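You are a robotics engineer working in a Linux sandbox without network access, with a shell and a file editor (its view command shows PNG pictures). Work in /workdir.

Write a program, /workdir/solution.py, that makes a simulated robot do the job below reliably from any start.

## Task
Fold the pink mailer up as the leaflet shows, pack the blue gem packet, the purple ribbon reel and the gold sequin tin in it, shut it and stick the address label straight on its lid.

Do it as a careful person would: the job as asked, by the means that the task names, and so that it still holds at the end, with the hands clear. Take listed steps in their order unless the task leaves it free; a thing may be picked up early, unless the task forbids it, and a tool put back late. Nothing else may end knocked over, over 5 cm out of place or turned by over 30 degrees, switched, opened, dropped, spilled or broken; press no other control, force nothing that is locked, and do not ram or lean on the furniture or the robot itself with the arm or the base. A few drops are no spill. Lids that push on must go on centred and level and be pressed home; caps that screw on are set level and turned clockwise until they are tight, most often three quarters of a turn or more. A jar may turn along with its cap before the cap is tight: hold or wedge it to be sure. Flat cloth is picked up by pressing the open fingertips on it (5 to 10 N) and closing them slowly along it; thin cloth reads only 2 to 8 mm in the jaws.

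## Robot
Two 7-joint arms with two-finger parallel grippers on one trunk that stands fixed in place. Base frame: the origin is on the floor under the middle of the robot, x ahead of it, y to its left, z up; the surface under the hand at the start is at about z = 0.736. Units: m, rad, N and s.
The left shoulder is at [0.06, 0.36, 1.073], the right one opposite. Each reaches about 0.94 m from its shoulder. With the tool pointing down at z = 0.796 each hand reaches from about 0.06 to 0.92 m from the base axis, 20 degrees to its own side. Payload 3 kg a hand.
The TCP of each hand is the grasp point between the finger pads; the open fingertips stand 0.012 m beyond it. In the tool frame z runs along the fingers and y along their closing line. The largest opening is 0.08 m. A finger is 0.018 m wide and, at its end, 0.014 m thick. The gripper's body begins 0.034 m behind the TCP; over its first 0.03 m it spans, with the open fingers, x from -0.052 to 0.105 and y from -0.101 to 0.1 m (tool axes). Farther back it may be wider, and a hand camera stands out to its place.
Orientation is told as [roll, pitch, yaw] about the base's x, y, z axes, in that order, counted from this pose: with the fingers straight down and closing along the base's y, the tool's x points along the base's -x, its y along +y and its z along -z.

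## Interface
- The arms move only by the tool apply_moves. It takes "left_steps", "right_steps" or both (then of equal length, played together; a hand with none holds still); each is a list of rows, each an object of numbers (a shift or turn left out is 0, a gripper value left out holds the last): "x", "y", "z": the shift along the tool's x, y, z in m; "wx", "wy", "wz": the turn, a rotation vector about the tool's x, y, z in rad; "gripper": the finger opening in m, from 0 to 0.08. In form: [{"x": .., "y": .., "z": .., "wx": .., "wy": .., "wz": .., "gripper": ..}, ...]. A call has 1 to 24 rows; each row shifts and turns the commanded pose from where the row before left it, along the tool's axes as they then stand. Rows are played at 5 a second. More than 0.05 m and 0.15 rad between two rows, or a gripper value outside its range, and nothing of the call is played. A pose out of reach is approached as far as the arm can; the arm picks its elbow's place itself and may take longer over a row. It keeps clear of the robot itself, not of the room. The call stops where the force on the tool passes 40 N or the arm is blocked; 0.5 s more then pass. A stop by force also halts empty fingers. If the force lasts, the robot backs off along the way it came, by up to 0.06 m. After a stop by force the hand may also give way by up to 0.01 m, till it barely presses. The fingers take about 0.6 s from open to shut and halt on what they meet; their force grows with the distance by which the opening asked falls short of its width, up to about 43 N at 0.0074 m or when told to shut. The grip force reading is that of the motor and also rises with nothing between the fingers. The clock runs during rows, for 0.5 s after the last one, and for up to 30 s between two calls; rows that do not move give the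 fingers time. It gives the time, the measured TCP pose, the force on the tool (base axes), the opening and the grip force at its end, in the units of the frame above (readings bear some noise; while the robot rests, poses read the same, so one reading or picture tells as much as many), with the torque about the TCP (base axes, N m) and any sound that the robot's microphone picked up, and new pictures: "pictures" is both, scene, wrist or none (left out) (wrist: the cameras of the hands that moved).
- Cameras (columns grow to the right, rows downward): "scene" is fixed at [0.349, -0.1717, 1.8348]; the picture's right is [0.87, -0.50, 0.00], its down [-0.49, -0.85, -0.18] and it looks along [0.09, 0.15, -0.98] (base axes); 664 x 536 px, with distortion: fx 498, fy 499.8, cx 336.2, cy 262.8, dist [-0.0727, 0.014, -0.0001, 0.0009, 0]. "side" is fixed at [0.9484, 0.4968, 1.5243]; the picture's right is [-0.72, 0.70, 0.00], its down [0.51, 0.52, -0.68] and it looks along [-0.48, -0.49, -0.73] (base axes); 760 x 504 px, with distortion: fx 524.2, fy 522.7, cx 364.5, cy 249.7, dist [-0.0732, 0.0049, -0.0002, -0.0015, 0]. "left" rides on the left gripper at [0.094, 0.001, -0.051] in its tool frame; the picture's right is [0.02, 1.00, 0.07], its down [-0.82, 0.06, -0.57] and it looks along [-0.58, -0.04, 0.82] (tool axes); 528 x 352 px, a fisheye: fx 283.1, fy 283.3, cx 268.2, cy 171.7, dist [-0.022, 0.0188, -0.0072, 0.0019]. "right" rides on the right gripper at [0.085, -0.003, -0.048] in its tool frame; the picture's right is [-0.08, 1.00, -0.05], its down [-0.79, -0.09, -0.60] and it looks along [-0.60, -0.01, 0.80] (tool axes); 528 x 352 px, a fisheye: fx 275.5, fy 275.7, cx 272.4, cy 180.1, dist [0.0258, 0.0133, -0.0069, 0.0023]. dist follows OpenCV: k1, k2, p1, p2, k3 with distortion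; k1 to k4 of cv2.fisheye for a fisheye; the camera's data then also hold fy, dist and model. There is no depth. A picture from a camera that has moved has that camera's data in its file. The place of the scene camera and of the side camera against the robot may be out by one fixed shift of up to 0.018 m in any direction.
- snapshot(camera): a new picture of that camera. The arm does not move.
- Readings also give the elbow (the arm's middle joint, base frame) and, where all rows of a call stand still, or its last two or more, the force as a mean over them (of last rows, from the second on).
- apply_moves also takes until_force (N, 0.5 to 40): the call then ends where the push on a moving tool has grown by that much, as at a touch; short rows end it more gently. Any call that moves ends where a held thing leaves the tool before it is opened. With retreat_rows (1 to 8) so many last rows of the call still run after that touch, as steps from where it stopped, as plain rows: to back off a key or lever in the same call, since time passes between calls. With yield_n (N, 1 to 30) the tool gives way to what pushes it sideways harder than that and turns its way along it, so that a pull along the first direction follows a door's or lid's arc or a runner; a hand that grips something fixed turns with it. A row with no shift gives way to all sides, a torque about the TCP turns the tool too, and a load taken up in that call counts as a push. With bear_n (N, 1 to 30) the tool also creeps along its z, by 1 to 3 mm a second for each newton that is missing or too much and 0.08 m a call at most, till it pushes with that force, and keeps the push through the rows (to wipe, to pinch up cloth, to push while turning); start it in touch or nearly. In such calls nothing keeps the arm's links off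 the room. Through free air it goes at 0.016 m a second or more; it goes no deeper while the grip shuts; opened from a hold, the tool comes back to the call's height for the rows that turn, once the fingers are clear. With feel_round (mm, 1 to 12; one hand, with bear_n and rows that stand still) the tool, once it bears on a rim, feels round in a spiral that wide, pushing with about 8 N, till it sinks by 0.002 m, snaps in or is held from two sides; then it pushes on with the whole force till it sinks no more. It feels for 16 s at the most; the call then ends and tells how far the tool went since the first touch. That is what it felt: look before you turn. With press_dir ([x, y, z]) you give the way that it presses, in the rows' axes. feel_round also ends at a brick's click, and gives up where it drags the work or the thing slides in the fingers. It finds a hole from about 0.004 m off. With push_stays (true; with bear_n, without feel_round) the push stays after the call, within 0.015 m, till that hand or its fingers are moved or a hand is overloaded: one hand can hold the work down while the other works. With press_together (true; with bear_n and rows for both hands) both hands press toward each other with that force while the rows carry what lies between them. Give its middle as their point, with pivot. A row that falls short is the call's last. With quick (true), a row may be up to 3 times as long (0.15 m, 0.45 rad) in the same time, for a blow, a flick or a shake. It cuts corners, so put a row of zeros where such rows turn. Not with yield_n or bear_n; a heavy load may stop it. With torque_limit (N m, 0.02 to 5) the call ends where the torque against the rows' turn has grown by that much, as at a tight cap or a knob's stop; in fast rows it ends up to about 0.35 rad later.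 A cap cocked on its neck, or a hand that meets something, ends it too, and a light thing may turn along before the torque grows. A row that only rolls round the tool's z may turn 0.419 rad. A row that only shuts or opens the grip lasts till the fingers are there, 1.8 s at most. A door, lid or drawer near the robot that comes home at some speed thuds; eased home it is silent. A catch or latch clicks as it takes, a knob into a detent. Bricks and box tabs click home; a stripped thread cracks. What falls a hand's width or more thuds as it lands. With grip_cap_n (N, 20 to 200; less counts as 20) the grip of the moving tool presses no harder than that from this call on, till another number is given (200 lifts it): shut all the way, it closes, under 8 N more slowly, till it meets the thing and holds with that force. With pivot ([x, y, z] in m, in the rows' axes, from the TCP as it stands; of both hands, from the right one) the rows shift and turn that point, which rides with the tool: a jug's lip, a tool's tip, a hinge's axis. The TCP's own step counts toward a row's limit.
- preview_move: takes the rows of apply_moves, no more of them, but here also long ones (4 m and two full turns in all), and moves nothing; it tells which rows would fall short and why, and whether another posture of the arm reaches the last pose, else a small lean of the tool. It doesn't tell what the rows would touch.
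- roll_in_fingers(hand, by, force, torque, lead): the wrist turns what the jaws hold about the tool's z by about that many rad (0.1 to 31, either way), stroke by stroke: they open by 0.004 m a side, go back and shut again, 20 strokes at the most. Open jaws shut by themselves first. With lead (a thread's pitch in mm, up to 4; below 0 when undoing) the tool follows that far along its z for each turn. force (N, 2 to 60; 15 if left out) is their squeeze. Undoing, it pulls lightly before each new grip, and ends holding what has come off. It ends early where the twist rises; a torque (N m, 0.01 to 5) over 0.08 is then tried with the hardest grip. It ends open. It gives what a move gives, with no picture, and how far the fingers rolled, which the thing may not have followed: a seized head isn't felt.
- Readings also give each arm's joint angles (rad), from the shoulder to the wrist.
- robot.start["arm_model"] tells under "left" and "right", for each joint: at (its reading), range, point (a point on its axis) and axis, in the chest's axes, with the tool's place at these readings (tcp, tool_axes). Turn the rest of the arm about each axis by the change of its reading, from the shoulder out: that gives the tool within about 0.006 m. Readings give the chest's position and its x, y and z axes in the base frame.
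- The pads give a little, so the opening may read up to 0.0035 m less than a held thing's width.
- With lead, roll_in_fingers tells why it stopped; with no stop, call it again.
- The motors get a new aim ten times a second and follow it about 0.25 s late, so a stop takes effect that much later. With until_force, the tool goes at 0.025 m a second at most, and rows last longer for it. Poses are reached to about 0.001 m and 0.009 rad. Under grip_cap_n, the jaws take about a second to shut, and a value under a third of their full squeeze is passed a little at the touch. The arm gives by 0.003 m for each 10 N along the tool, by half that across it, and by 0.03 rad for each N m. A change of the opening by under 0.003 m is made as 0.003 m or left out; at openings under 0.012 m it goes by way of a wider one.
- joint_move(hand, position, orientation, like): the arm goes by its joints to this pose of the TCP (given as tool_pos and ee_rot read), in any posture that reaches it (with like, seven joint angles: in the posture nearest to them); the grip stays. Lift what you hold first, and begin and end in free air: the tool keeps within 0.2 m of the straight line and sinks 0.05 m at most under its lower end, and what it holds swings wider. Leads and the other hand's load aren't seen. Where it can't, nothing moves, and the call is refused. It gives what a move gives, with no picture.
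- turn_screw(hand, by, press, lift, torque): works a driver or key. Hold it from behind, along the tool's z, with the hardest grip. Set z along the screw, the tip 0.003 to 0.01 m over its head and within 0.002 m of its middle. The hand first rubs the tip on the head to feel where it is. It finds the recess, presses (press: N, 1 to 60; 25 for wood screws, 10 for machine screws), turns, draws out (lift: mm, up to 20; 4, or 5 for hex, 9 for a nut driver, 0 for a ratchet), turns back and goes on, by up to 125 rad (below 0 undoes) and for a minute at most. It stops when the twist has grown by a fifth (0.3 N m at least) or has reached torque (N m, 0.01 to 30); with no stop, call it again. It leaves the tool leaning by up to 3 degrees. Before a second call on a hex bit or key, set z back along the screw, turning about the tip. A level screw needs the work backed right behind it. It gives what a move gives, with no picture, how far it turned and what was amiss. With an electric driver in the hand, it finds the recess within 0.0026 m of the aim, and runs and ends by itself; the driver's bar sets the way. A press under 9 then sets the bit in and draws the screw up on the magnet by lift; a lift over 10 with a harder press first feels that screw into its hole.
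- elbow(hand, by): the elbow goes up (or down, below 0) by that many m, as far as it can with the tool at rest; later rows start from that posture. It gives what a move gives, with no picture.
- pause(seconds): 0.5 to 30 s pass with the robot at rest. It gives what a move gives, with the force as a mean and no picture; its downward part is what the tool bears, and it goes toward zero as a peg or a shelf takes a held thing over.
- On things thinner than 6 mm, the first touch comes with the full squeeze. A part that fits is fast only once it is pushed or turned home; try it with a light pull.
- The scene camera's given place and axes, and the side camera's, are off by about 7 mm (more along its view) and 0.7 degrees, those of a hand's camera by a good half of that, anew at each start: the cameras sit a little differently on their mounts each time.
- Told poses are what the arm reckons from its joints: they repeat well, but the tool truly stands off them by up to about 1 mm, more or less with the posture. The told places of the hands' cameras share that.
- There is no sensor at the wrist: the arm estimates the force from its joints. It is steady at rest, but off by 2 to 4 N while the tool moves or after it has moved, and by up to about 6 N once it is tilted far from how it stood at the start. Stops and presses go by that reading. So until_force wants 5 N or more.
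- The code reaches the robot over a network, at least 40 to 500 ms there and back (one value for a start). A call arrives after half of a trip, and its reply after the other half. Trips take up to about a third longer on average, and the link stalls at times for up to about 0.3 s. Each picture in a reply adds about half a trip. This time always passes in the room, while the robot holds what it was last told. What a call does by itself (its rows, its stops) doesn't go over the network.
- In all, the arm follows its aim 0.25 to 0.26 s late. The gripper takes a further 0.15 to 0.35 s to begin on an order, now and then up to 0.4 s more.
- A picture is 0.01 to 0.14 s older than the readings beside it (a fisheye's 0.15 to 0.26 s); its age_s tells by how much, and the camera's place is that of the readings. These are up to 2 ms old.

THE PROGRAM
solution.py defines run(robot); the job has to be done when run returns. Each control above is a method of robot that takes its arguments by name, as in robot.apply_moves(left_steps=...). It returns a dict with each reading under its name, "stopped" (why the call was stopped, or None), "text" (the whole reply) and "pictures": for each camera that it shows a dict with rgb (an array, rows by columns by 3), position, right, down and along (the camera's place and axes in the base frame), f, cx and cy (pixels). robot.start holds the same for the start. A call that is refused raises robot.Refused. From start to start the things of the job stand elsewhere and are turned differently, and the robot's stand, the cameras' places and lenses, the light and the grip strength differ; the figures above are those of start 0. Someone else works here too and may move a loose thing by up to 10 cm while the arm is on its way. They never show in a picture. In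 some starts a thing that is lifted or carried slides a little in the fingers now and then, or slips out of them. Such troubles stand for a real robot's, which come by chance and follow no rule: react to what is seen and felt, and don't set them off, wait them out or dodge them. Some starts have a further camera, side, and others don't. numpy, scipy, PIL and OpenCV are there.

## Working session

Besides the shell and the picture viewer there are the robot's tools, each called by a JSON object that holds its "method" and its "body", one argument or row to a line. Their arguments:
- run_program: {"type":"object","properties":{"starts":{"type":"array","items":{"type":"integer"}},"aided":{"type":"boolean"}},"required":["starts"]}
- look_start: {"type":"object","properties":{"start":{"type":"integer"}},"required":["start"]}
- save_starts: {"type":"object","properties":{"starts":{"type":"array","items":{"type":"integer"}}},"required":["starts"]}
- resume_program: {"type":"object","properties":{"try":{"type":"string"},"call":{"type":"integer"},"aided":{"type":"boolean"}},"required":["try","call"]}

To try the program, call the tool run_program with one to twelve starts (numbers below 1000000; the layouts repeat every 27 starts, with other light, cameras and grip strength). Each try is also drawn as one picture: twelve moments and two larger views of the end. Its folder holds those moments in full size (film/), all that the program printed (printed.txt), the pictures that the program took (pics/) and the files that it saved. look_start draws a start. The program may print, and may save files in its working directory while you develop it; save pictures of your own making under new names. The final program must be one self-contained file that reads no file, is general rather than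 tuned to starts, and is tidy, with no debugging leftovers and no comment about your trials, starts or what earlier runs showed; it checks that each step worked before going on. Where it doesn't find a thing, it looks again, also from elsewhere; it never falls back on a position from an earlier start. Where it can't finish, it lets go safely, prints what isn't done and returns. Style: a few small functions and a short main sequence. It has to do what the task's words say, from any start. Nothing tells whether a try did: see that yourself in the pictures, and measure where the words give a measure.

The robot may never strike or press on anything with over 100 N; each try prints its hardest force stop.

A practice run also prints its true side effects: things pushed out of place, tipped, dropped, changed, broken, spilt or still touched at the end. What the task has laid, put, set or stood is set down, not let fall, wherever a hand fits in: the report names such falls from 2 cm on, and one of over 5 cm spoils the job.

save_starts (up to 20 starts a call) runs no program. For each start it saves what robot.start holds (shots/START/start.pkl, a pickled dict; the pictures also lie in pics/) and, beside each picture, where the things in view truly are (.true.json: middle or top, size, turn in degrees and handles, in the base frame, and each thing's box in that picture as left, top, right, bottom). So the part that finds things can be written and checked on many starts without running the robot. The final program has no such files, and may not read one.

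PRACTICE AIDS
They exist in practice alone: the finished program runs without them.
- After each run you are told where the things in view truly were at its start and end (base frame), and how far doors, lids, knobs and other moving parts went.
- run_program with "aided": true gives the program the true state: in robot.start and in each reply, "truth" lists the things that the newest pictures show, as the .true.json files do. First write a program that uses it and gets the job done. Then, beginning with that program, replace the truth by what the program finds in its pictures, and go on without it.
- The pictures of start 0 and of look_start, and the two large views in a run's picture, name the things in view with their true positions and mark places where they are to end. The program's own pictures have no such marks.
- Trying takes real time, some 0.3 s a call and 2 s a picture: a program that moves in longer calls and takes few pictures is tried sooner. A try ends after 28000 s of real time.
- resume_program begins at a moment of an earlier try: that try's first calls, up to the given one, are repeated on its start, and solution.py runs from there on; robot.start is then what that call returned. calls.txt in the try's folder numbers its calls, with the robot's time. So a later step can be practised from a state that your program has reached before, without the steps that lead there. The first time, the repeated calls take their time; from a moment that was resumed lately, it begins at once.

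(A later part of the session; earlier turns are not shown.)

```bash
cd /workdir && wc -l src/*.py && cat src/base.py
```

```text
  245 src/base.py
  112 src/dbg.py
   31 src/e1.py
   14 src/e2.py
   28 src/e3.py
   15 src/e4.py
   82 src/eyes.py
   88 src/find.py
  320 src/fold.py
   88 src/main.py
    5 src/pv.py
    2 src/r.py
  231 src/see.py
   31 src/stub.py
   35 src/t1.py
    5 src/t2.py
   31 src/t3.py
  260 src/things.py
   63 src/true.py
 1686 total
import re
from contextlib import suppress
from functools import partial

import cv2
import numpy as np
from scipy.ndimage import gaussian_filter, gaussian_filter1d, grey_closing, minimum_filter
from scipy.optimize import least_squares
from scipy.spatial.transform import Rotation as Rot

DOWN = np.diag([-1.0, 1.0, -1.0])
HANDS = ("left", "right")
X, Y, Z = np.eye(3)
SHOULDER = {"left": np.array([0.06, 0.36, 1.073]), "right": np.array([0.06, -0.36, 1.073])}


def unit(v):
    v = np.asarray(v, float)
    return v / np.linalg.norm(v)


def turn(axis, deg):
    return Rot.from_rotvec(unit(axis) * np.radians(deg)).as_matrix()


def axes(z, x):
    """Tool axes with the fingers along z and the camera side towards x."""
    z = unit(z)
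    x = unit(np.asarray(x, float) - z * np.dot(x, z))
    return np.column_stack([x, np.cross(z, x), z])


def project(cam, pts):
    """Where points show in the picture of a hand's fisheye camera."""
    d = np.asarray(pts, float) - cam["position"]
    x, y = d @ cam["right"], d @ cam["down"]
    r = np.hypot(x, y) + 1e-12
    t = np.minimum(np.arctan2(r, d @ cam["along"]), 1.4)
    s = t * np.polyval([*cam["dist"][::-1], 1], t * t) / r
    return np.stack([cam["f"] * x * s + cam["cx"], cam["fy"] * y * s + cam["cy"]], -1)


class Unfinished(Exception):
    """A step has not worked, and trying again has not helped."""


class Bumped(Unfinished):
    """A hand has met something where it should have moved freely."""


def row(start, end):
    """The row of a move from one pose to another."""
    shift = start[1].T @ (end[0] - start[0])
    return dict(zip(("x", "y", "z", "wx", "wy", "wz"), map(float, (*shift, *Rot.from_matrix(start[1].T @ end[1]).as_rotvec()))))


class Arms:
    """Both hands, moved by absolute poses: (position, tool axes, opening), where None keeps the last value."""

    def __init__(self, robot):
        self.robot = robot
        self.last = robot.start
        if "left_tool_pos" not in self.last:
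            self.last = robot.pause(seconds=0.5)
        self.aim = {h: self.pose(h) for h in HANDS}
        self.clicks, self.holds = 0, {}

    def pose(self, hand):
        r = self.last
        return np.array(r[hand + "_tool_pos"]), Rot.from_euler("xyz", r[hand + "_ee_rot"]).as_matrix() @ DOWN

    def force(self, hand):
        return np.array(self.last[hand + "_ft_force"])

    def width(self, hand):
        return self.last[hand + "_gripper_width"] * 1000

    def look(self, hand):
        return self.robot.snapshot(camera=hand)["pictures"][hand]

    def reaches(self, hand, *poses):
        rows = list(map(row, (self.aim[hand], *poses), poses))
        return "fall short" not in self.robot.preview_move(**{hand + "_steps": rows})["text"]

    def trim(self, hand, share):
        """Draw the reckoned aim towards the measured pose."""
        (p, R), (q, S) = self.aim[hand], self.pose(hand)
        share = 1.0 if np.linalg.norm(q - p) > 0.002 else share
        self.aim[hand] = p + share * (q - p), R @ Rot.from_rotvec(share * Rot.from_matrix(R.T @ S).as_rotvec()).as_matrix()

    def go(self, step=0.045, spin=0.14, **kw):
        """Each hand follows its list of poses, side by side; after one jolt in a wanted contact, the move goes on."""
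        ways = {h: kw.pop(h) for h in HANDS if h in kw}
        ways = {h: [w] if isinstance(w, tuple) else list(w) for h, w in ways.items()}
        at = dict(self.aim)
        track = {h: [] for h in ways}
        for i in range(max(map(len, ways.values()))):
            to, n = {}, 1
            for h, w in ways.items():
                p, R, g = (tuple(w[i]) + (None, None))[:3] if i < len(w) else (None, None, None)
                p = at[h][0] if p is None else np.asarray(p, float)
                R = at[h][1] if R is None else R
                rv = Rot.from_matrix(at[h][1].T @ R).as_rotvec()
                to[h] = p, R, g, rv
                n = max(n, int(np.ceil(max(np.linalg.norm(p - at[h][0]) / step, np.linalg.norm(rv) / spin) - 1e-6)))
            for h, (p, R, g, rv) in to.items():
                for t in np.arange(1, n + 1) / n:
                    track[h].append((at[h][0] + t * (p - at[h][0]), at[h][1] @ Rot.from_rotvec(t * rv).as_matrix(), g))
                at[h] = p, R
        jolts = 0
        while any(track.values()):
            part, done = {h: t[:24] for h, t in track.items()}, 24
            stop = self.play(part, **kw)
            if stop and "passed its limit" in stop:
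                for hand, push in list(self.holds.items()):
                    self.press(hand, *push)
                jolts += 1
                if "bear_n" in kw or "until_force" in kw and any(f"({h} hand)" in stop for h in part):
                    return stop
                if jolts > 1 or not kw and any(f"({h} hand)" in stop for h in part):
                    raise Bumped(stop)
                done = int(re.search(r"row (\d+)|$", stop)[1] or 1) - 1
            elif stop and "blocked" in stop:
                raise Bumped(stop)
            elif stop or "bear_n" not in kw and any(np.linalg.norm(self.aim[h][0] - t[-1][0]) > 0.004 for h, t in part.items()):
                return stop or "out of reach"
            track = {h: t[done:] for h, t in track.items()}

    def play(self, tracks, pushing=False, **kw):
        steps = {}
        for hand, track in tracks.items():
            self.holds.pop(hand, None)
            rows = steps[hand + "_steps"] = []
            for p, R, g in track:
                rows.append(row(self.aim[hand], (p, R)))
                if g is not None:
                    rows[-1]["gripper"] = float(g)
                self.aim[hand] = p, R
        self.last = self.robot.apply_moves(**steps, **kw)
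        self.clicks += "click" in str(self.last.get("heard"))
        for hand in HANDS:
            if self.last["stopped"] or hand in tracks and "bear_n" in kw:
                self.trim(hand, 1.0)
            elif hand in tracks and not pushing:
                self.trim(hand, 0.4)
        return self.last["stopped"]

    def press(self, hand, force, way=-Z, shift=0):
        """Push that way, and keep pushing until the hand is moved."""
        p, R = self.aim[hand]
        for _ in range(3):
            track = [(q, R, None) for q in np.linspace(self.aim[hand][0], p + shift, 2 + int(np.linalg.norm(shift) / 0.002))[1:]]
            if not self.play({hand: track + track[-1:] * 4}, bear_n=force, push_stays=True, press_dir=(R.T @ way).tolist()):
                break
        self.holds[hand] = force, way

    def straighten(self, hand):
        """Bring a strayed elbow back into the plane of the arm, with the hand pointing down."""
        q = self.last[hand + "_joint angles"]
        if max(abs(q[2]), abs(q[4])) > 0.2:
            p = self.last[hand + "_tool_pos"]
            swing = np.arctan2(0.36 + (p[1] if hand == "right" else -p[1]), p[0] - 0.06)
            self.last = self.robot.joint_move(hand=hand, position=p, orientation=self.last[hand + "_ee_rot"],
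                                              like=[float(swing), q[1], 0, q[3], 0, q[5], q[6] + q[4]])
            self.trim(hand, 1.0)

    def touch(self, hand, depth=20):
        """Straight down to the first touch; gives the height of the TCP there."""
        self.go(step=0.0015, until_force=5, **{hand: (self.aim[hand][0] - depth / 1000 * Z,)})
        return self.pose(hand)[0][2]


class Frame:
    """A frame on the table, in mm; it may be mirrored."""

    def __init__(self, origin, M):
        self.O, self.M = np.array(origin, float), M
        self.yaw = np.degrees(np.arctan2(M[1, 0], M[0, 0]))

    def P(self, x, y, z):
        return self.O + self.M @ np.array([x, y, z]) / 1000

    def local(self, pts):
        return (pts - self.O) @ self.M * 1000

    def sub(self, x, y, yaw=0):
        return Frame(self.P(x, y, 0), self.M @ turn(Z, yaw))

    def side(self, hand):
        """The frame whose x points to that hand's side."""
        return Frame(self.O, self.M @ np.diag([1 if hand == "right" else -1, 1, 1]))

    def of(self, pose, pt=(0, 0, 12)):
        """Where the point pt of a tool in that pose is."""
        return self.M.T @ ((pose[0] - self.O) * 1000 + pose[1] @ np.multiply(pt, (1, np.linalg.det(self.M), 1)))

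    def at(self, x, y, z, R, pt=(0, 0, 12), g=None):
        """The pose that puts the point pt of a tool with the axes R at x, y, z."""
        R = self.M @ R
        return self.P(x, y, z) - R @ np.array(pt) / 1000, axes(R[:, 2], R[:, 0]), None if g is None else g / 1000


OUT, FRONT = axes(-Z, X), axes(-Z, -Y)
TIP, HEEL, TOE, TCP = (0, 0, 12), (-9, 0, 12), (9, 0, 12), (0, 0, 0)
OTHER = dict(zip(HANDS, HANDS[::-1]))


def wrap(deg):
    return (deg + 180) % 360 - 180


def polar(r, deg):
    return r * np.cos(np.radians(deg)), r * np.sin(np.radians(deg))


def move(a, hand, way, step=45, **kw):
    return a.go(step=step / 1000, **{hand: way}, **kw)


def rise(a, hand, by=60, g=None):
    move(a, hand, (a.aim[hand][0] + by / 1000 * Z, None, None if g is None else g / 1000))


def jaws(a, hand, g, force=200):
    for _ in range(3):
        if not move(a, hand, [(None, None, g / 1000)] * 8, pushing=True, grip_cap_n=force):
            break
    return a.width(hand)


def wait(a, seconds):
    a.last = a.robot.pause(seconds=seconds)


def home(a, y, *hands):
    """Park hands high up, to the sides of the work at y."""
    a.go(**{h: ((0.52, y + (0.33 if h == "left" else -0.33), 1.04), DOWN, 0.08) for h in hands})
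    for hand in hands:
        a.straighten(hand)


def insist(step, *args):
    """Repeat a step until it tells that it has worked."""
    if not any(step(*args) for _ in range(3)):
        raise Unfinished(f"the step '{step.__name__}' has failed three times")
```

```bash
cd /workdir && cat src/things.py && cat src/main.py
```

```text
# Rectangles about the mailer (half width, front, back) that its card, the fingers and the hands' bodies pass over.
CARD_ROOM = [(218, -52, 52), (132, -112, 205), (77, -112, 266)]
FINGER_ROOM = [(262, -110, 110), (190, -125, 150), (95, -205, 0)]
HAND_ROOM = [(345, -60, 85), (270, -135, 130), (160, -260, 0), (200, 0, 225)]
# The open fingers, the body and the camera of a hand, as boxes in tool axes.
HAND = np.array([((-9, -56, -40), (9, 56, 12)), ((-30, -101, -200), (30, 101, -34)), ((-52, -35, -200), (115, 35, -34))])
PIVOT, SWING = 55, 70


def fence(f, outline, heights):
    """Points all round a thing with that outline."""
    return np.array([f.P(x, y, z) for x, y in [*outline, *rim(outline, 10)[:, 0, :2]] for z in heights])


def gap(f, room, pts):
    """How far each point lies outside the room, in mm."""
    x, y, _ = f.local(np.atleast_2d(pts)).T
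    out = np.array([[abs(x) - w, np.maximum(front - y, y - rear)] for w, front, rear in room])
    return (np.linalg.norm(np.maximum(out, 0), axis=1) + np.minimum(out.max(1), 0)).min(0)


def clearance(p, R, pts):
    """How far the nearest of the points is from an open hand in that pose, in mm."""
    q = ((pts - p) @ R * 1000)[:, None]
    return np.maximum(HAND[:, 0] - q, q - HAND[:, 1]).max(2).min()


class Table:
    """The table's near edge, the things that have to stay where they are, and the things to pack."""

    def __init__(self, eyes, shots, z):
        self.eyes = eyes
        self.edge, leaflet = find_borders(shots, z)
        self.area = np.array([(self.edge.O[0] + 0.86) / 2, -0.05, z]), (round((0.94 - self.edge.O[0]) * 500), 620), 2
        self.things = {name: find(shots, *self.area) or self.look_about(name, find) for name, find in FINDERS.items()}
        self.label, self.grip_yaw = find_label(shots, *self.area), 0
        l = self.locate_label()
        self.fixed = np.vstack([fence(l, FEEDER, (-50, -25, 0)), fence(l, LABEL, [0]), fence(leaflet, box(-12, 10, -215, 215), (10, 60, 120))])

    def near(self, p):
        return np.array([*p[:2], self.edge.O[2]]), (140, 140), 1

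    def look_about(self, name, find):
        for view in (HIGH_VIEW, WIDE_VIEW, REAR_VIEW, FRONT_VIEW):
            shots = self.eyes.view(TABLE.O, view)
            home(self.eyes.a, 0.05, *HANDS)
            for shot in shots:
                found = find([shot], *self.area)
                if found:
                    return found
        raise Unfinished(f"the {name} is nowhere to be seen")

    def locate_label(self):
        """Measure the label on its feeder from two sides."""
        for _ in range(3):
            p = (self.label or self.look_about("label", find_label)).O
            shots = self.eyes.shoot(right=(p + (-0.02, 0.04, 0.14), DOWN, 0.08))
            self.label = find_label(shots, *self.near(p))
            if self.label:
                shots += self.eyes.shoot(right=self.label.at(-45, -25, 80, turn(Y, -35) @ FRONT))
                self.label, share = fit_label(shots, self.label)
                if share > 0.6:
                    return self.label
            self.label = None
        raise Unfinished("the label isn't to be seen on its feeder")

    def obstacles(self, but):
        return np.vstack([self.fixed] + [fence(t, box(-23, 23, -23, 23) if t.round else box(-38, 38, -23, 23), [12])
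                                         for name, t in self.things.items() if t and name != but])


def sweep_gap(f, goal, pts):
    """How far each point stays from the blank on its way to the goal: first slid, then turned."""
    p, q = f.sub(0, PIVOT), goal.sub(0, PIVOT)
    way = [Frame(p.O + t * (q.O - p.O), p.M) for t in np.linspace(0.2, 1, 5)]
    way += [q.sub(0, 0, t * wrap(f.yaw - goal.yaw)) for t in np.linspace(0, 1, 13)]
    return np.min([gap(w.sub(0, -PIVOT), CARD_ROOM + [(170, -90, 90)], pts) for w in way], 0)


def in_the_way(f, goal, pts):
    return 45 - np.minimum(gap(goal, FINGER_ROOM, pts), sweep_gap(f, goal, pts))


def work_place(f, table):
    """Where to fold: square to the robot, on the table, clear of what must stay and, if it can be, of the loose things."""
    def cost(goal):
        x, y, _ = goal.O
        blocked = max(0, 10 - min(gap(goal, HAND_ROOM, table.fixed).min(), sweep_gap(f, goal, table.fixed).min()))
        overhang = max(0, 150 - table.edge.local(goal.O)[0])
        moves = sum(0.03 if t.O[1] > y else 0.15 for t in table.things.values() if in_the_way(f, goal, t.O)[0] > 0)
        return abs(x - 0.5) + abs(y - 0.05) + 0.1 * blocked + 0.02 * overhang + moves
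    return min((Frame((x, y, f.O[2]), turn(Z, -90)) for x in np.arange(0.42, 0.565, 0.01) for y in np.arange(0.03, 0.125, 0.015)), key=cost)


def free_spot(f, goal, table, name, hand, R):
    """The nearest place for a held thing that is out of the way and easy to get at, and the hand's axes there."""
    p, others = table.things[name].O, table.obstacles(name)
    spots = np.array([(x, y, p[2]) for x in np.arange(0.3, 0.8, 0.01) for y in np.arange(max(table.label.O[1] - 0.16, -0.45), 0.6, 0.01)])
    reach = np.linalg.norm((spots - SHOULDER[hand])[:, :2], axis=1)
    spots = spots[(table.edge.local(spots)[:, 0] > 60) & (reach > 0.37) & (reach < 0.72) & (in_the_way(f, goal, spots) < -20)]
    for q in spots[np.argsort(np.linalg.norm(spots - p, axis=1))]:
        turned = turn(Z, swing(hand, q) - swing(hand, p)) @ R
        if np.linalg.norm(others - q, axis=1).min() > 0.075 and clearance(q + 0.016 * Z, turned, others) > 15:
            return q, turned
    raise Unfinished(f"there is no room to put the {name} aside")


def drag(a, f, goal):
    """Slide and turn the flat blank towards the goal, caged between fingers in two opposite notches."""
    def finger(hand, g, slack, z):
        side = 1 if hand == "right" else -1
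        half = abs(g.M.T @ DOWN) @ (9, 14, 0)
        return g.P(*(side * np.sign(notch) * (np.abs(notch) + half[:2] + slack)), z + 12), DOWN, 0

    def both(way):
        for i in range(0, len(way), 8):
            a.go(**{h: [finger(h, g, slack, floor[h] + z) for g, slack, z in way[i:i + 8]] for h in HANDS})

    def bearing(notch):
        return wrap(f.yaw + np.degrees(np.arctan2(notch[1], notch[0])) + 90)

    def reach(notch):
        return np.clip(bearing(notch) + wrap(goal.yaw - f.yaw), -SWING, SWING) - bearing(notch)
    notches = [n for n in ((132, 52), (132, -52), (-132, 52), (-132, -52)) if abs(bearing(n)) < SWING + 4]
    notch = max(notches, key=lambda n: abs(reach(n)) - 0.01 * abs(bearing(n)))
    floor = dict.fromkeys(HANDS, 0)
    both([(f, 12, 110), (f, 12, 60)])
    for h in HANDS:
        move(a, h, [finger(h, f, (-15, -35), z) for z in (60, 30, 18, 12, 10)])
        a.touch(h)
        floor[h] = max(f.of(a.pose(h))[2] - 1.3, 0.3)
        move(a, h, [finger(h, f, slack, floor[h] + 10) for slack in ((-15, -35), 12)], 15)
    both([(f, 12, 5), (f, 12, 2)] + [(f, slack, 0) for slack in (12, 12, 8, 4, 1)])
    p, q = f.sub(0, PIVOT), goal.sub(0, PIVOT)
    way = [Frame(p.O + t * (q.O - p.O), p.M) for t in np.linspace(0, 1, 2 + int(np.linalg.norm(q.O - p.O) / 0.008))]
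    way += [way[-1].sub(0, 0, t) for t in np.linspace(0, reach(notch), 2 + int(abs(reach(notch)) / 2.5))]
    way = [g.sub(0, -PIVOT) for g in way]
    both([(g, 1, 0) for g in way]); D(a, 'drag%.0f%+.0f %.1f %.1f' % (bearing(notch), reach(notch), *floor.values()))
    both([(way[-1], slack, z) for slack, z in ((1, 0), (6, 0), (12, 0), (12, 0), (12, 20), (12, 110))])
    return way[-1]


def heading(R):
    """How far a downward hand is turned from its usual stance."""
    return np.degrees(np.arctan2(-R[0, 1], R[1, 1]))


def swing(hand, p):
    """The direction from that hand's shoulder to p."""
    return np.degrees(np.arctan2(*(p - SHOULDER[hand])[1::-1]))


def grasp(a, hand, t, obstacles):
    """The pose, as near to the upright and usual one as may be, in which the hand closes across a thing and meets nothing."""
    def pose(yaw, lean):
        R = turn(Z, yaw) @ turn(Y, lean) @ DOWN
        return t.P(0, 0, 4 + abs(R[2]) @ (9, 0, 12)) - turn(Z, yaw) @ X * (0 if t.round else 0.005), R

    def cost(choice):
        p, R = pose(*choice)
        wrist = np.linalg.norm((p - 0.23 * R[:, 2] - SHOULDER[hand])[:2]) * 1000
        room = clearance(p, R, obstacles)
        return abs(choice[0]) + 6 * abs(choice[1]) + 5 * max(0, 12 - room) + 30 * max(0, 2 - room) + 30 * max(0, 316 - wrist, wrist - 750)
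    yaws = range(-180, 180, 15) if t.round else wrap(t.yaw + np.array([0, 180]))
    yaws = [y for y in yaws if (y - swing(hand, t.O)) * (1 if hand == "right" else -1) > -100 and abs(y - heading(a.aim[hand][1])) < 160]
    for choice in sorted(((yaw, lean) for yaw in yaws for lean in (0, -10, -20, 10, 20, 38)), key=cost)[:30]:
        p, R = pose(*choice)
        if a.reaches(hand, (p + 0.13 * Z, R), (p + 0.05 * Z, R), (p, R)):
            return p, R
    raise Unfinished("a thing lies out of reach")


def pick(a, table, name, hand, obstacles):
    """Come down on a thing, looking twice on the way in case it has been moved, and grip it; gives its width, or None."""
    t = table.things[name]
    for height in (0.13, 0.04):
        p, R = grasp(a, hand, t, obstacles)
        was, t = t, FINDERS[name](table.eyes.shoot(**{hand: (p + height * Z, R, 0.08)}), *table.near(t.O))
        table.things[name] = t or (was if height < 0.1 else None)
        if not t or np.linalg.norm(t.O - was.O) > 0.015:
            break
    else:
        p, R = grasp(a, hand, t, obstacles)
        move(a, hand, [(p + z * Z, R) for z in (0.03, 0.022, 0.018)])
        if not move(a, hand, (p,), 2, until_force=8) and abs(jaws(a, hand, 0, 20) - t.width) < 9:
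            return a.width(hand)
        jaws(a, hand, 80)
    move(a, hand, (p + 0.13 * Z,)); D(a, 'missed')


def fetch(a, table, name, f, obstacles):
    """Get a thing into the jaws of the hand on its side of f; gives the hand and the thing's width."""
    for _ in range(6):
        table.things[name] = table.things[name] or table.look_about(name, FINDERS[name])
        hand = "left" if table.things[name].O[1] > f.O[1] else "right"
        home(a, f.O[1], *HANDS)
        width = pick(a, table, name, hand, obstacles)
        if width:
            D(a, '%s w%.1f' % (name, width))
            return hand, width
    raise Unfinished(f"the {name} can't be picked up")


def set_down(a, hand, way, p, width):
    """Carry the held thing along the way, lower it to the first touch, the TCP to p at most, and let go; tells whether it got there."""
    stop = move(a, hand, way + [(p + z * Z,) for z in (0.045, 0.031, 0.025)], 20)
    if stop and a.width(hand) > width - 10:
        raise Unfinished("the hand was stopped while carrying")
    if not stop:
        move(a, hand, (p,), 1.5, until_force=6); D(a, 'down%.1f' % ((a.pose(hand)[0] - p)[2] * 1000))
    held = a.width(hand) > width - 10
    jaws(a, hand, width + 7)
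    rise(a, hand, max(0, (p - a.aim[hand][0])[2] * 1000 + 115))
    return held


def put_aside(a, table, name, f, goal):
    hand, width = fetch(a, table, name, f.sub(0, PIVOT), table.obstacles(name))
    p, R = a.aim[hand]
    spot, turned = free_spot(f, goal, table, name, hand, R); D(a, '>%s' % np.round(spot[:2], 2))
    q = np.array([*spot[:2], p[2] - 0.003])
    lift = 0.05 if all(clearance(p + t * (q - p), R, table.fixed) > 30 for t in (0, 0.3, 0.7)) else 0.1
    set_down(a, hand, [(p + lift * Z,), (q + lift * Z, turned)], q, width)
    table.things[name] = FINDERS[name](table.eyes.shoot(**{hand: (None, None, 0.08)}), *table.near(a.aim[hand][0]))
    table.things[name] = table.things[name] or table.look_about(name, FINDERS[name])
    home(a, goal.O[1], hand)


def make_room(a, table, m):
    """Put aside what is in the way, and bring the flat blank to where it can be folded."""
    goal = work_place(m.frame, table); D(a, 'goal%s' % goal.O[:2])
    for _ in range(12):
        f = m.frame
        blocking = [name for name, t in table.things.items() if in_the_way(f, goal, t.O)[0] > 0]
        if blocking:
            put_aside(a, table, max(blocking, key=lambda name: abs(table.things[name].O[1] - goal.O[1])), f, goal)
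            continue
        f = m.locate(*HANDS)
        if np.linalg.norm(f.O - goal.O) < 0.008 and abs(wrap(f.yaw - goal.yaw)) < 3:
            return
        m.frame = drag(a, f, goal)
    raise Unfinished("the blank can't be brought into place")


def pack(a, table, m, name):
    """The packet goes to the right, the reel to the left, and the tin onto the packet."""
    f = m.frame
    mailer = np.vstack([fence(f, box(-90, 90, -53, 53), (20, 40, 64)), fence(f, box(-132, 132, 48, 64), (80, 130, 180, 215))])
    hand, width = fetch(a, table, name, f, np.vstack([table.obstacles(name), mailer]))
    x = (51 - width / 2) * (-1 if name == "ribbon reel" else 1)
    way = [(a.aim[hand][0] + 0.09 * Z,), f.side(hand).at(270, -10, 95, FRONT), f.at(x, -4, 90, FRONT)]
    arrived = set_down(a, hand, way, f.P(x, -4, 28), width)
    t = FINDERS[name](table.eyes.shoot(**{hand: (None, None, 0.08)}), *table.near(a.aim[hand][0]))
    inside = arrived or gap(f, [(80, -50, 50)], t.O if t else a.aim[hand][0])[0] < 0
    table.things[name] = None if inside else t
    move(a, hand, f.side(hand).at(200, -40, 170, FRONT))
    m.locate(*HANDS)
    return inside


def fold_up(a, table, m):
    make_room(a, table, m)
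    S(a, 'F')
    insist(front_wall, a, m)
    for hand in ("right", "left"):
        S(a, 'ears ' + hand[0])
        insist(ears, a, m, hand)
    S(a, 'B')
    insist(back_wall, a, m)
    for hand in ("right", "left"):
        S(a, 'side ' + hand[0])
        insist(side_wall, a, m, hand)
        S(a, 'roll ' + hand[0])
        roll_in(a, m, hand)
        anchor(a, m, hand)
        m.locate(OTHER[hand])
    rise(a, "left")
    m.fix("front", "back")
    m.loose.add("lid")
    m.locate(*HANDS)


def pack_all(a, table, m):
    for name in FINDERS:
        S(a, name[:3])
        insist(pack, a, table, m, name)


def shut(a, table, m):
    S(a, 'wing l')
    brace(a, m, "right")
    insist(wing, a, m, "left")
    rise(a, "right")
    m.locate(*HANDS)
    S(a, 'wing r')
    brace(a, m, "left")
    insist(wing, a, m, "right")
    S(a, 'tuck')
    insist(crease_tuck, a, m)
    S(a, 'shut')
    if not swing_lid(a, m):
        raise Unfinished("the lid doesn't stay down")
    m.fix("left wing", "right wing", "tuck", "lid")
    m.locate(*HANDS)


def label(a, table, m):
    S(a, 'label')
    home(a, m.frame.O[1], *HANDS)
    insist(take_label, a, table)
    stick_label(a, table, Frame(m.frame.P(20, 0, 62.5), m.frame.M))
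    f = m.locate(*HANDS)
    shots = table.eyes.shoot(left=f.at(-300, 0, 240, FRONT), right=f.at(20, -10, 170, FRONT))[1:]
    l = find_label(shots, f.P(20, 0, 0), (50, 60), 1, 63, (box(-45, 45, -48, 48), -0.8))
    if not l or fit_label(shots, l)[1] < 0.5:
        raise Unfinished("the label isn't to be seen on the lid")


def let_go(a):
    """Set down what is carried, open the jaws and take the hands away."""
    for hand in HANDS:
        if a.last[hand + "_gripper_force"] > 10 and a.width(hand) > 30:
            a.touch(hand, 200)
        jaws(a, hand, min(80, a.width(hand) + 25))
    for hand in HANDS:
        rise(a, hand, max(0, 1.02 - a.aim[hand][0][2]) * 1000)
    home(a, 0.05, *HANDS)


def run(robot):
    a = Arms(robot)
    eyes = Eyes(a)
    jobs = {"folding the mailer": fold_up, "packing it": pack_all, "shutting it": shut, "labelling it": label}
    try:
        S(a, 'survey')
        shots, frame = survey(a, eyes)
        home(a, 0.05, *HANDS)
        table, m = Table(eyes, shots, frame.O[2]), Mailer(eyes, frame)
        S(a, 'room')
        for name in list(jobs):
            jobs[name](a, table, m)
            del jobs[name]
    except (Unfinished, robot.Refused) as trouble:
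        print(f"Not done: {', '.join(jobs)}; {trouble}.")
    with suppress(Bumped, robot.Refused):
        let_go(a)
```

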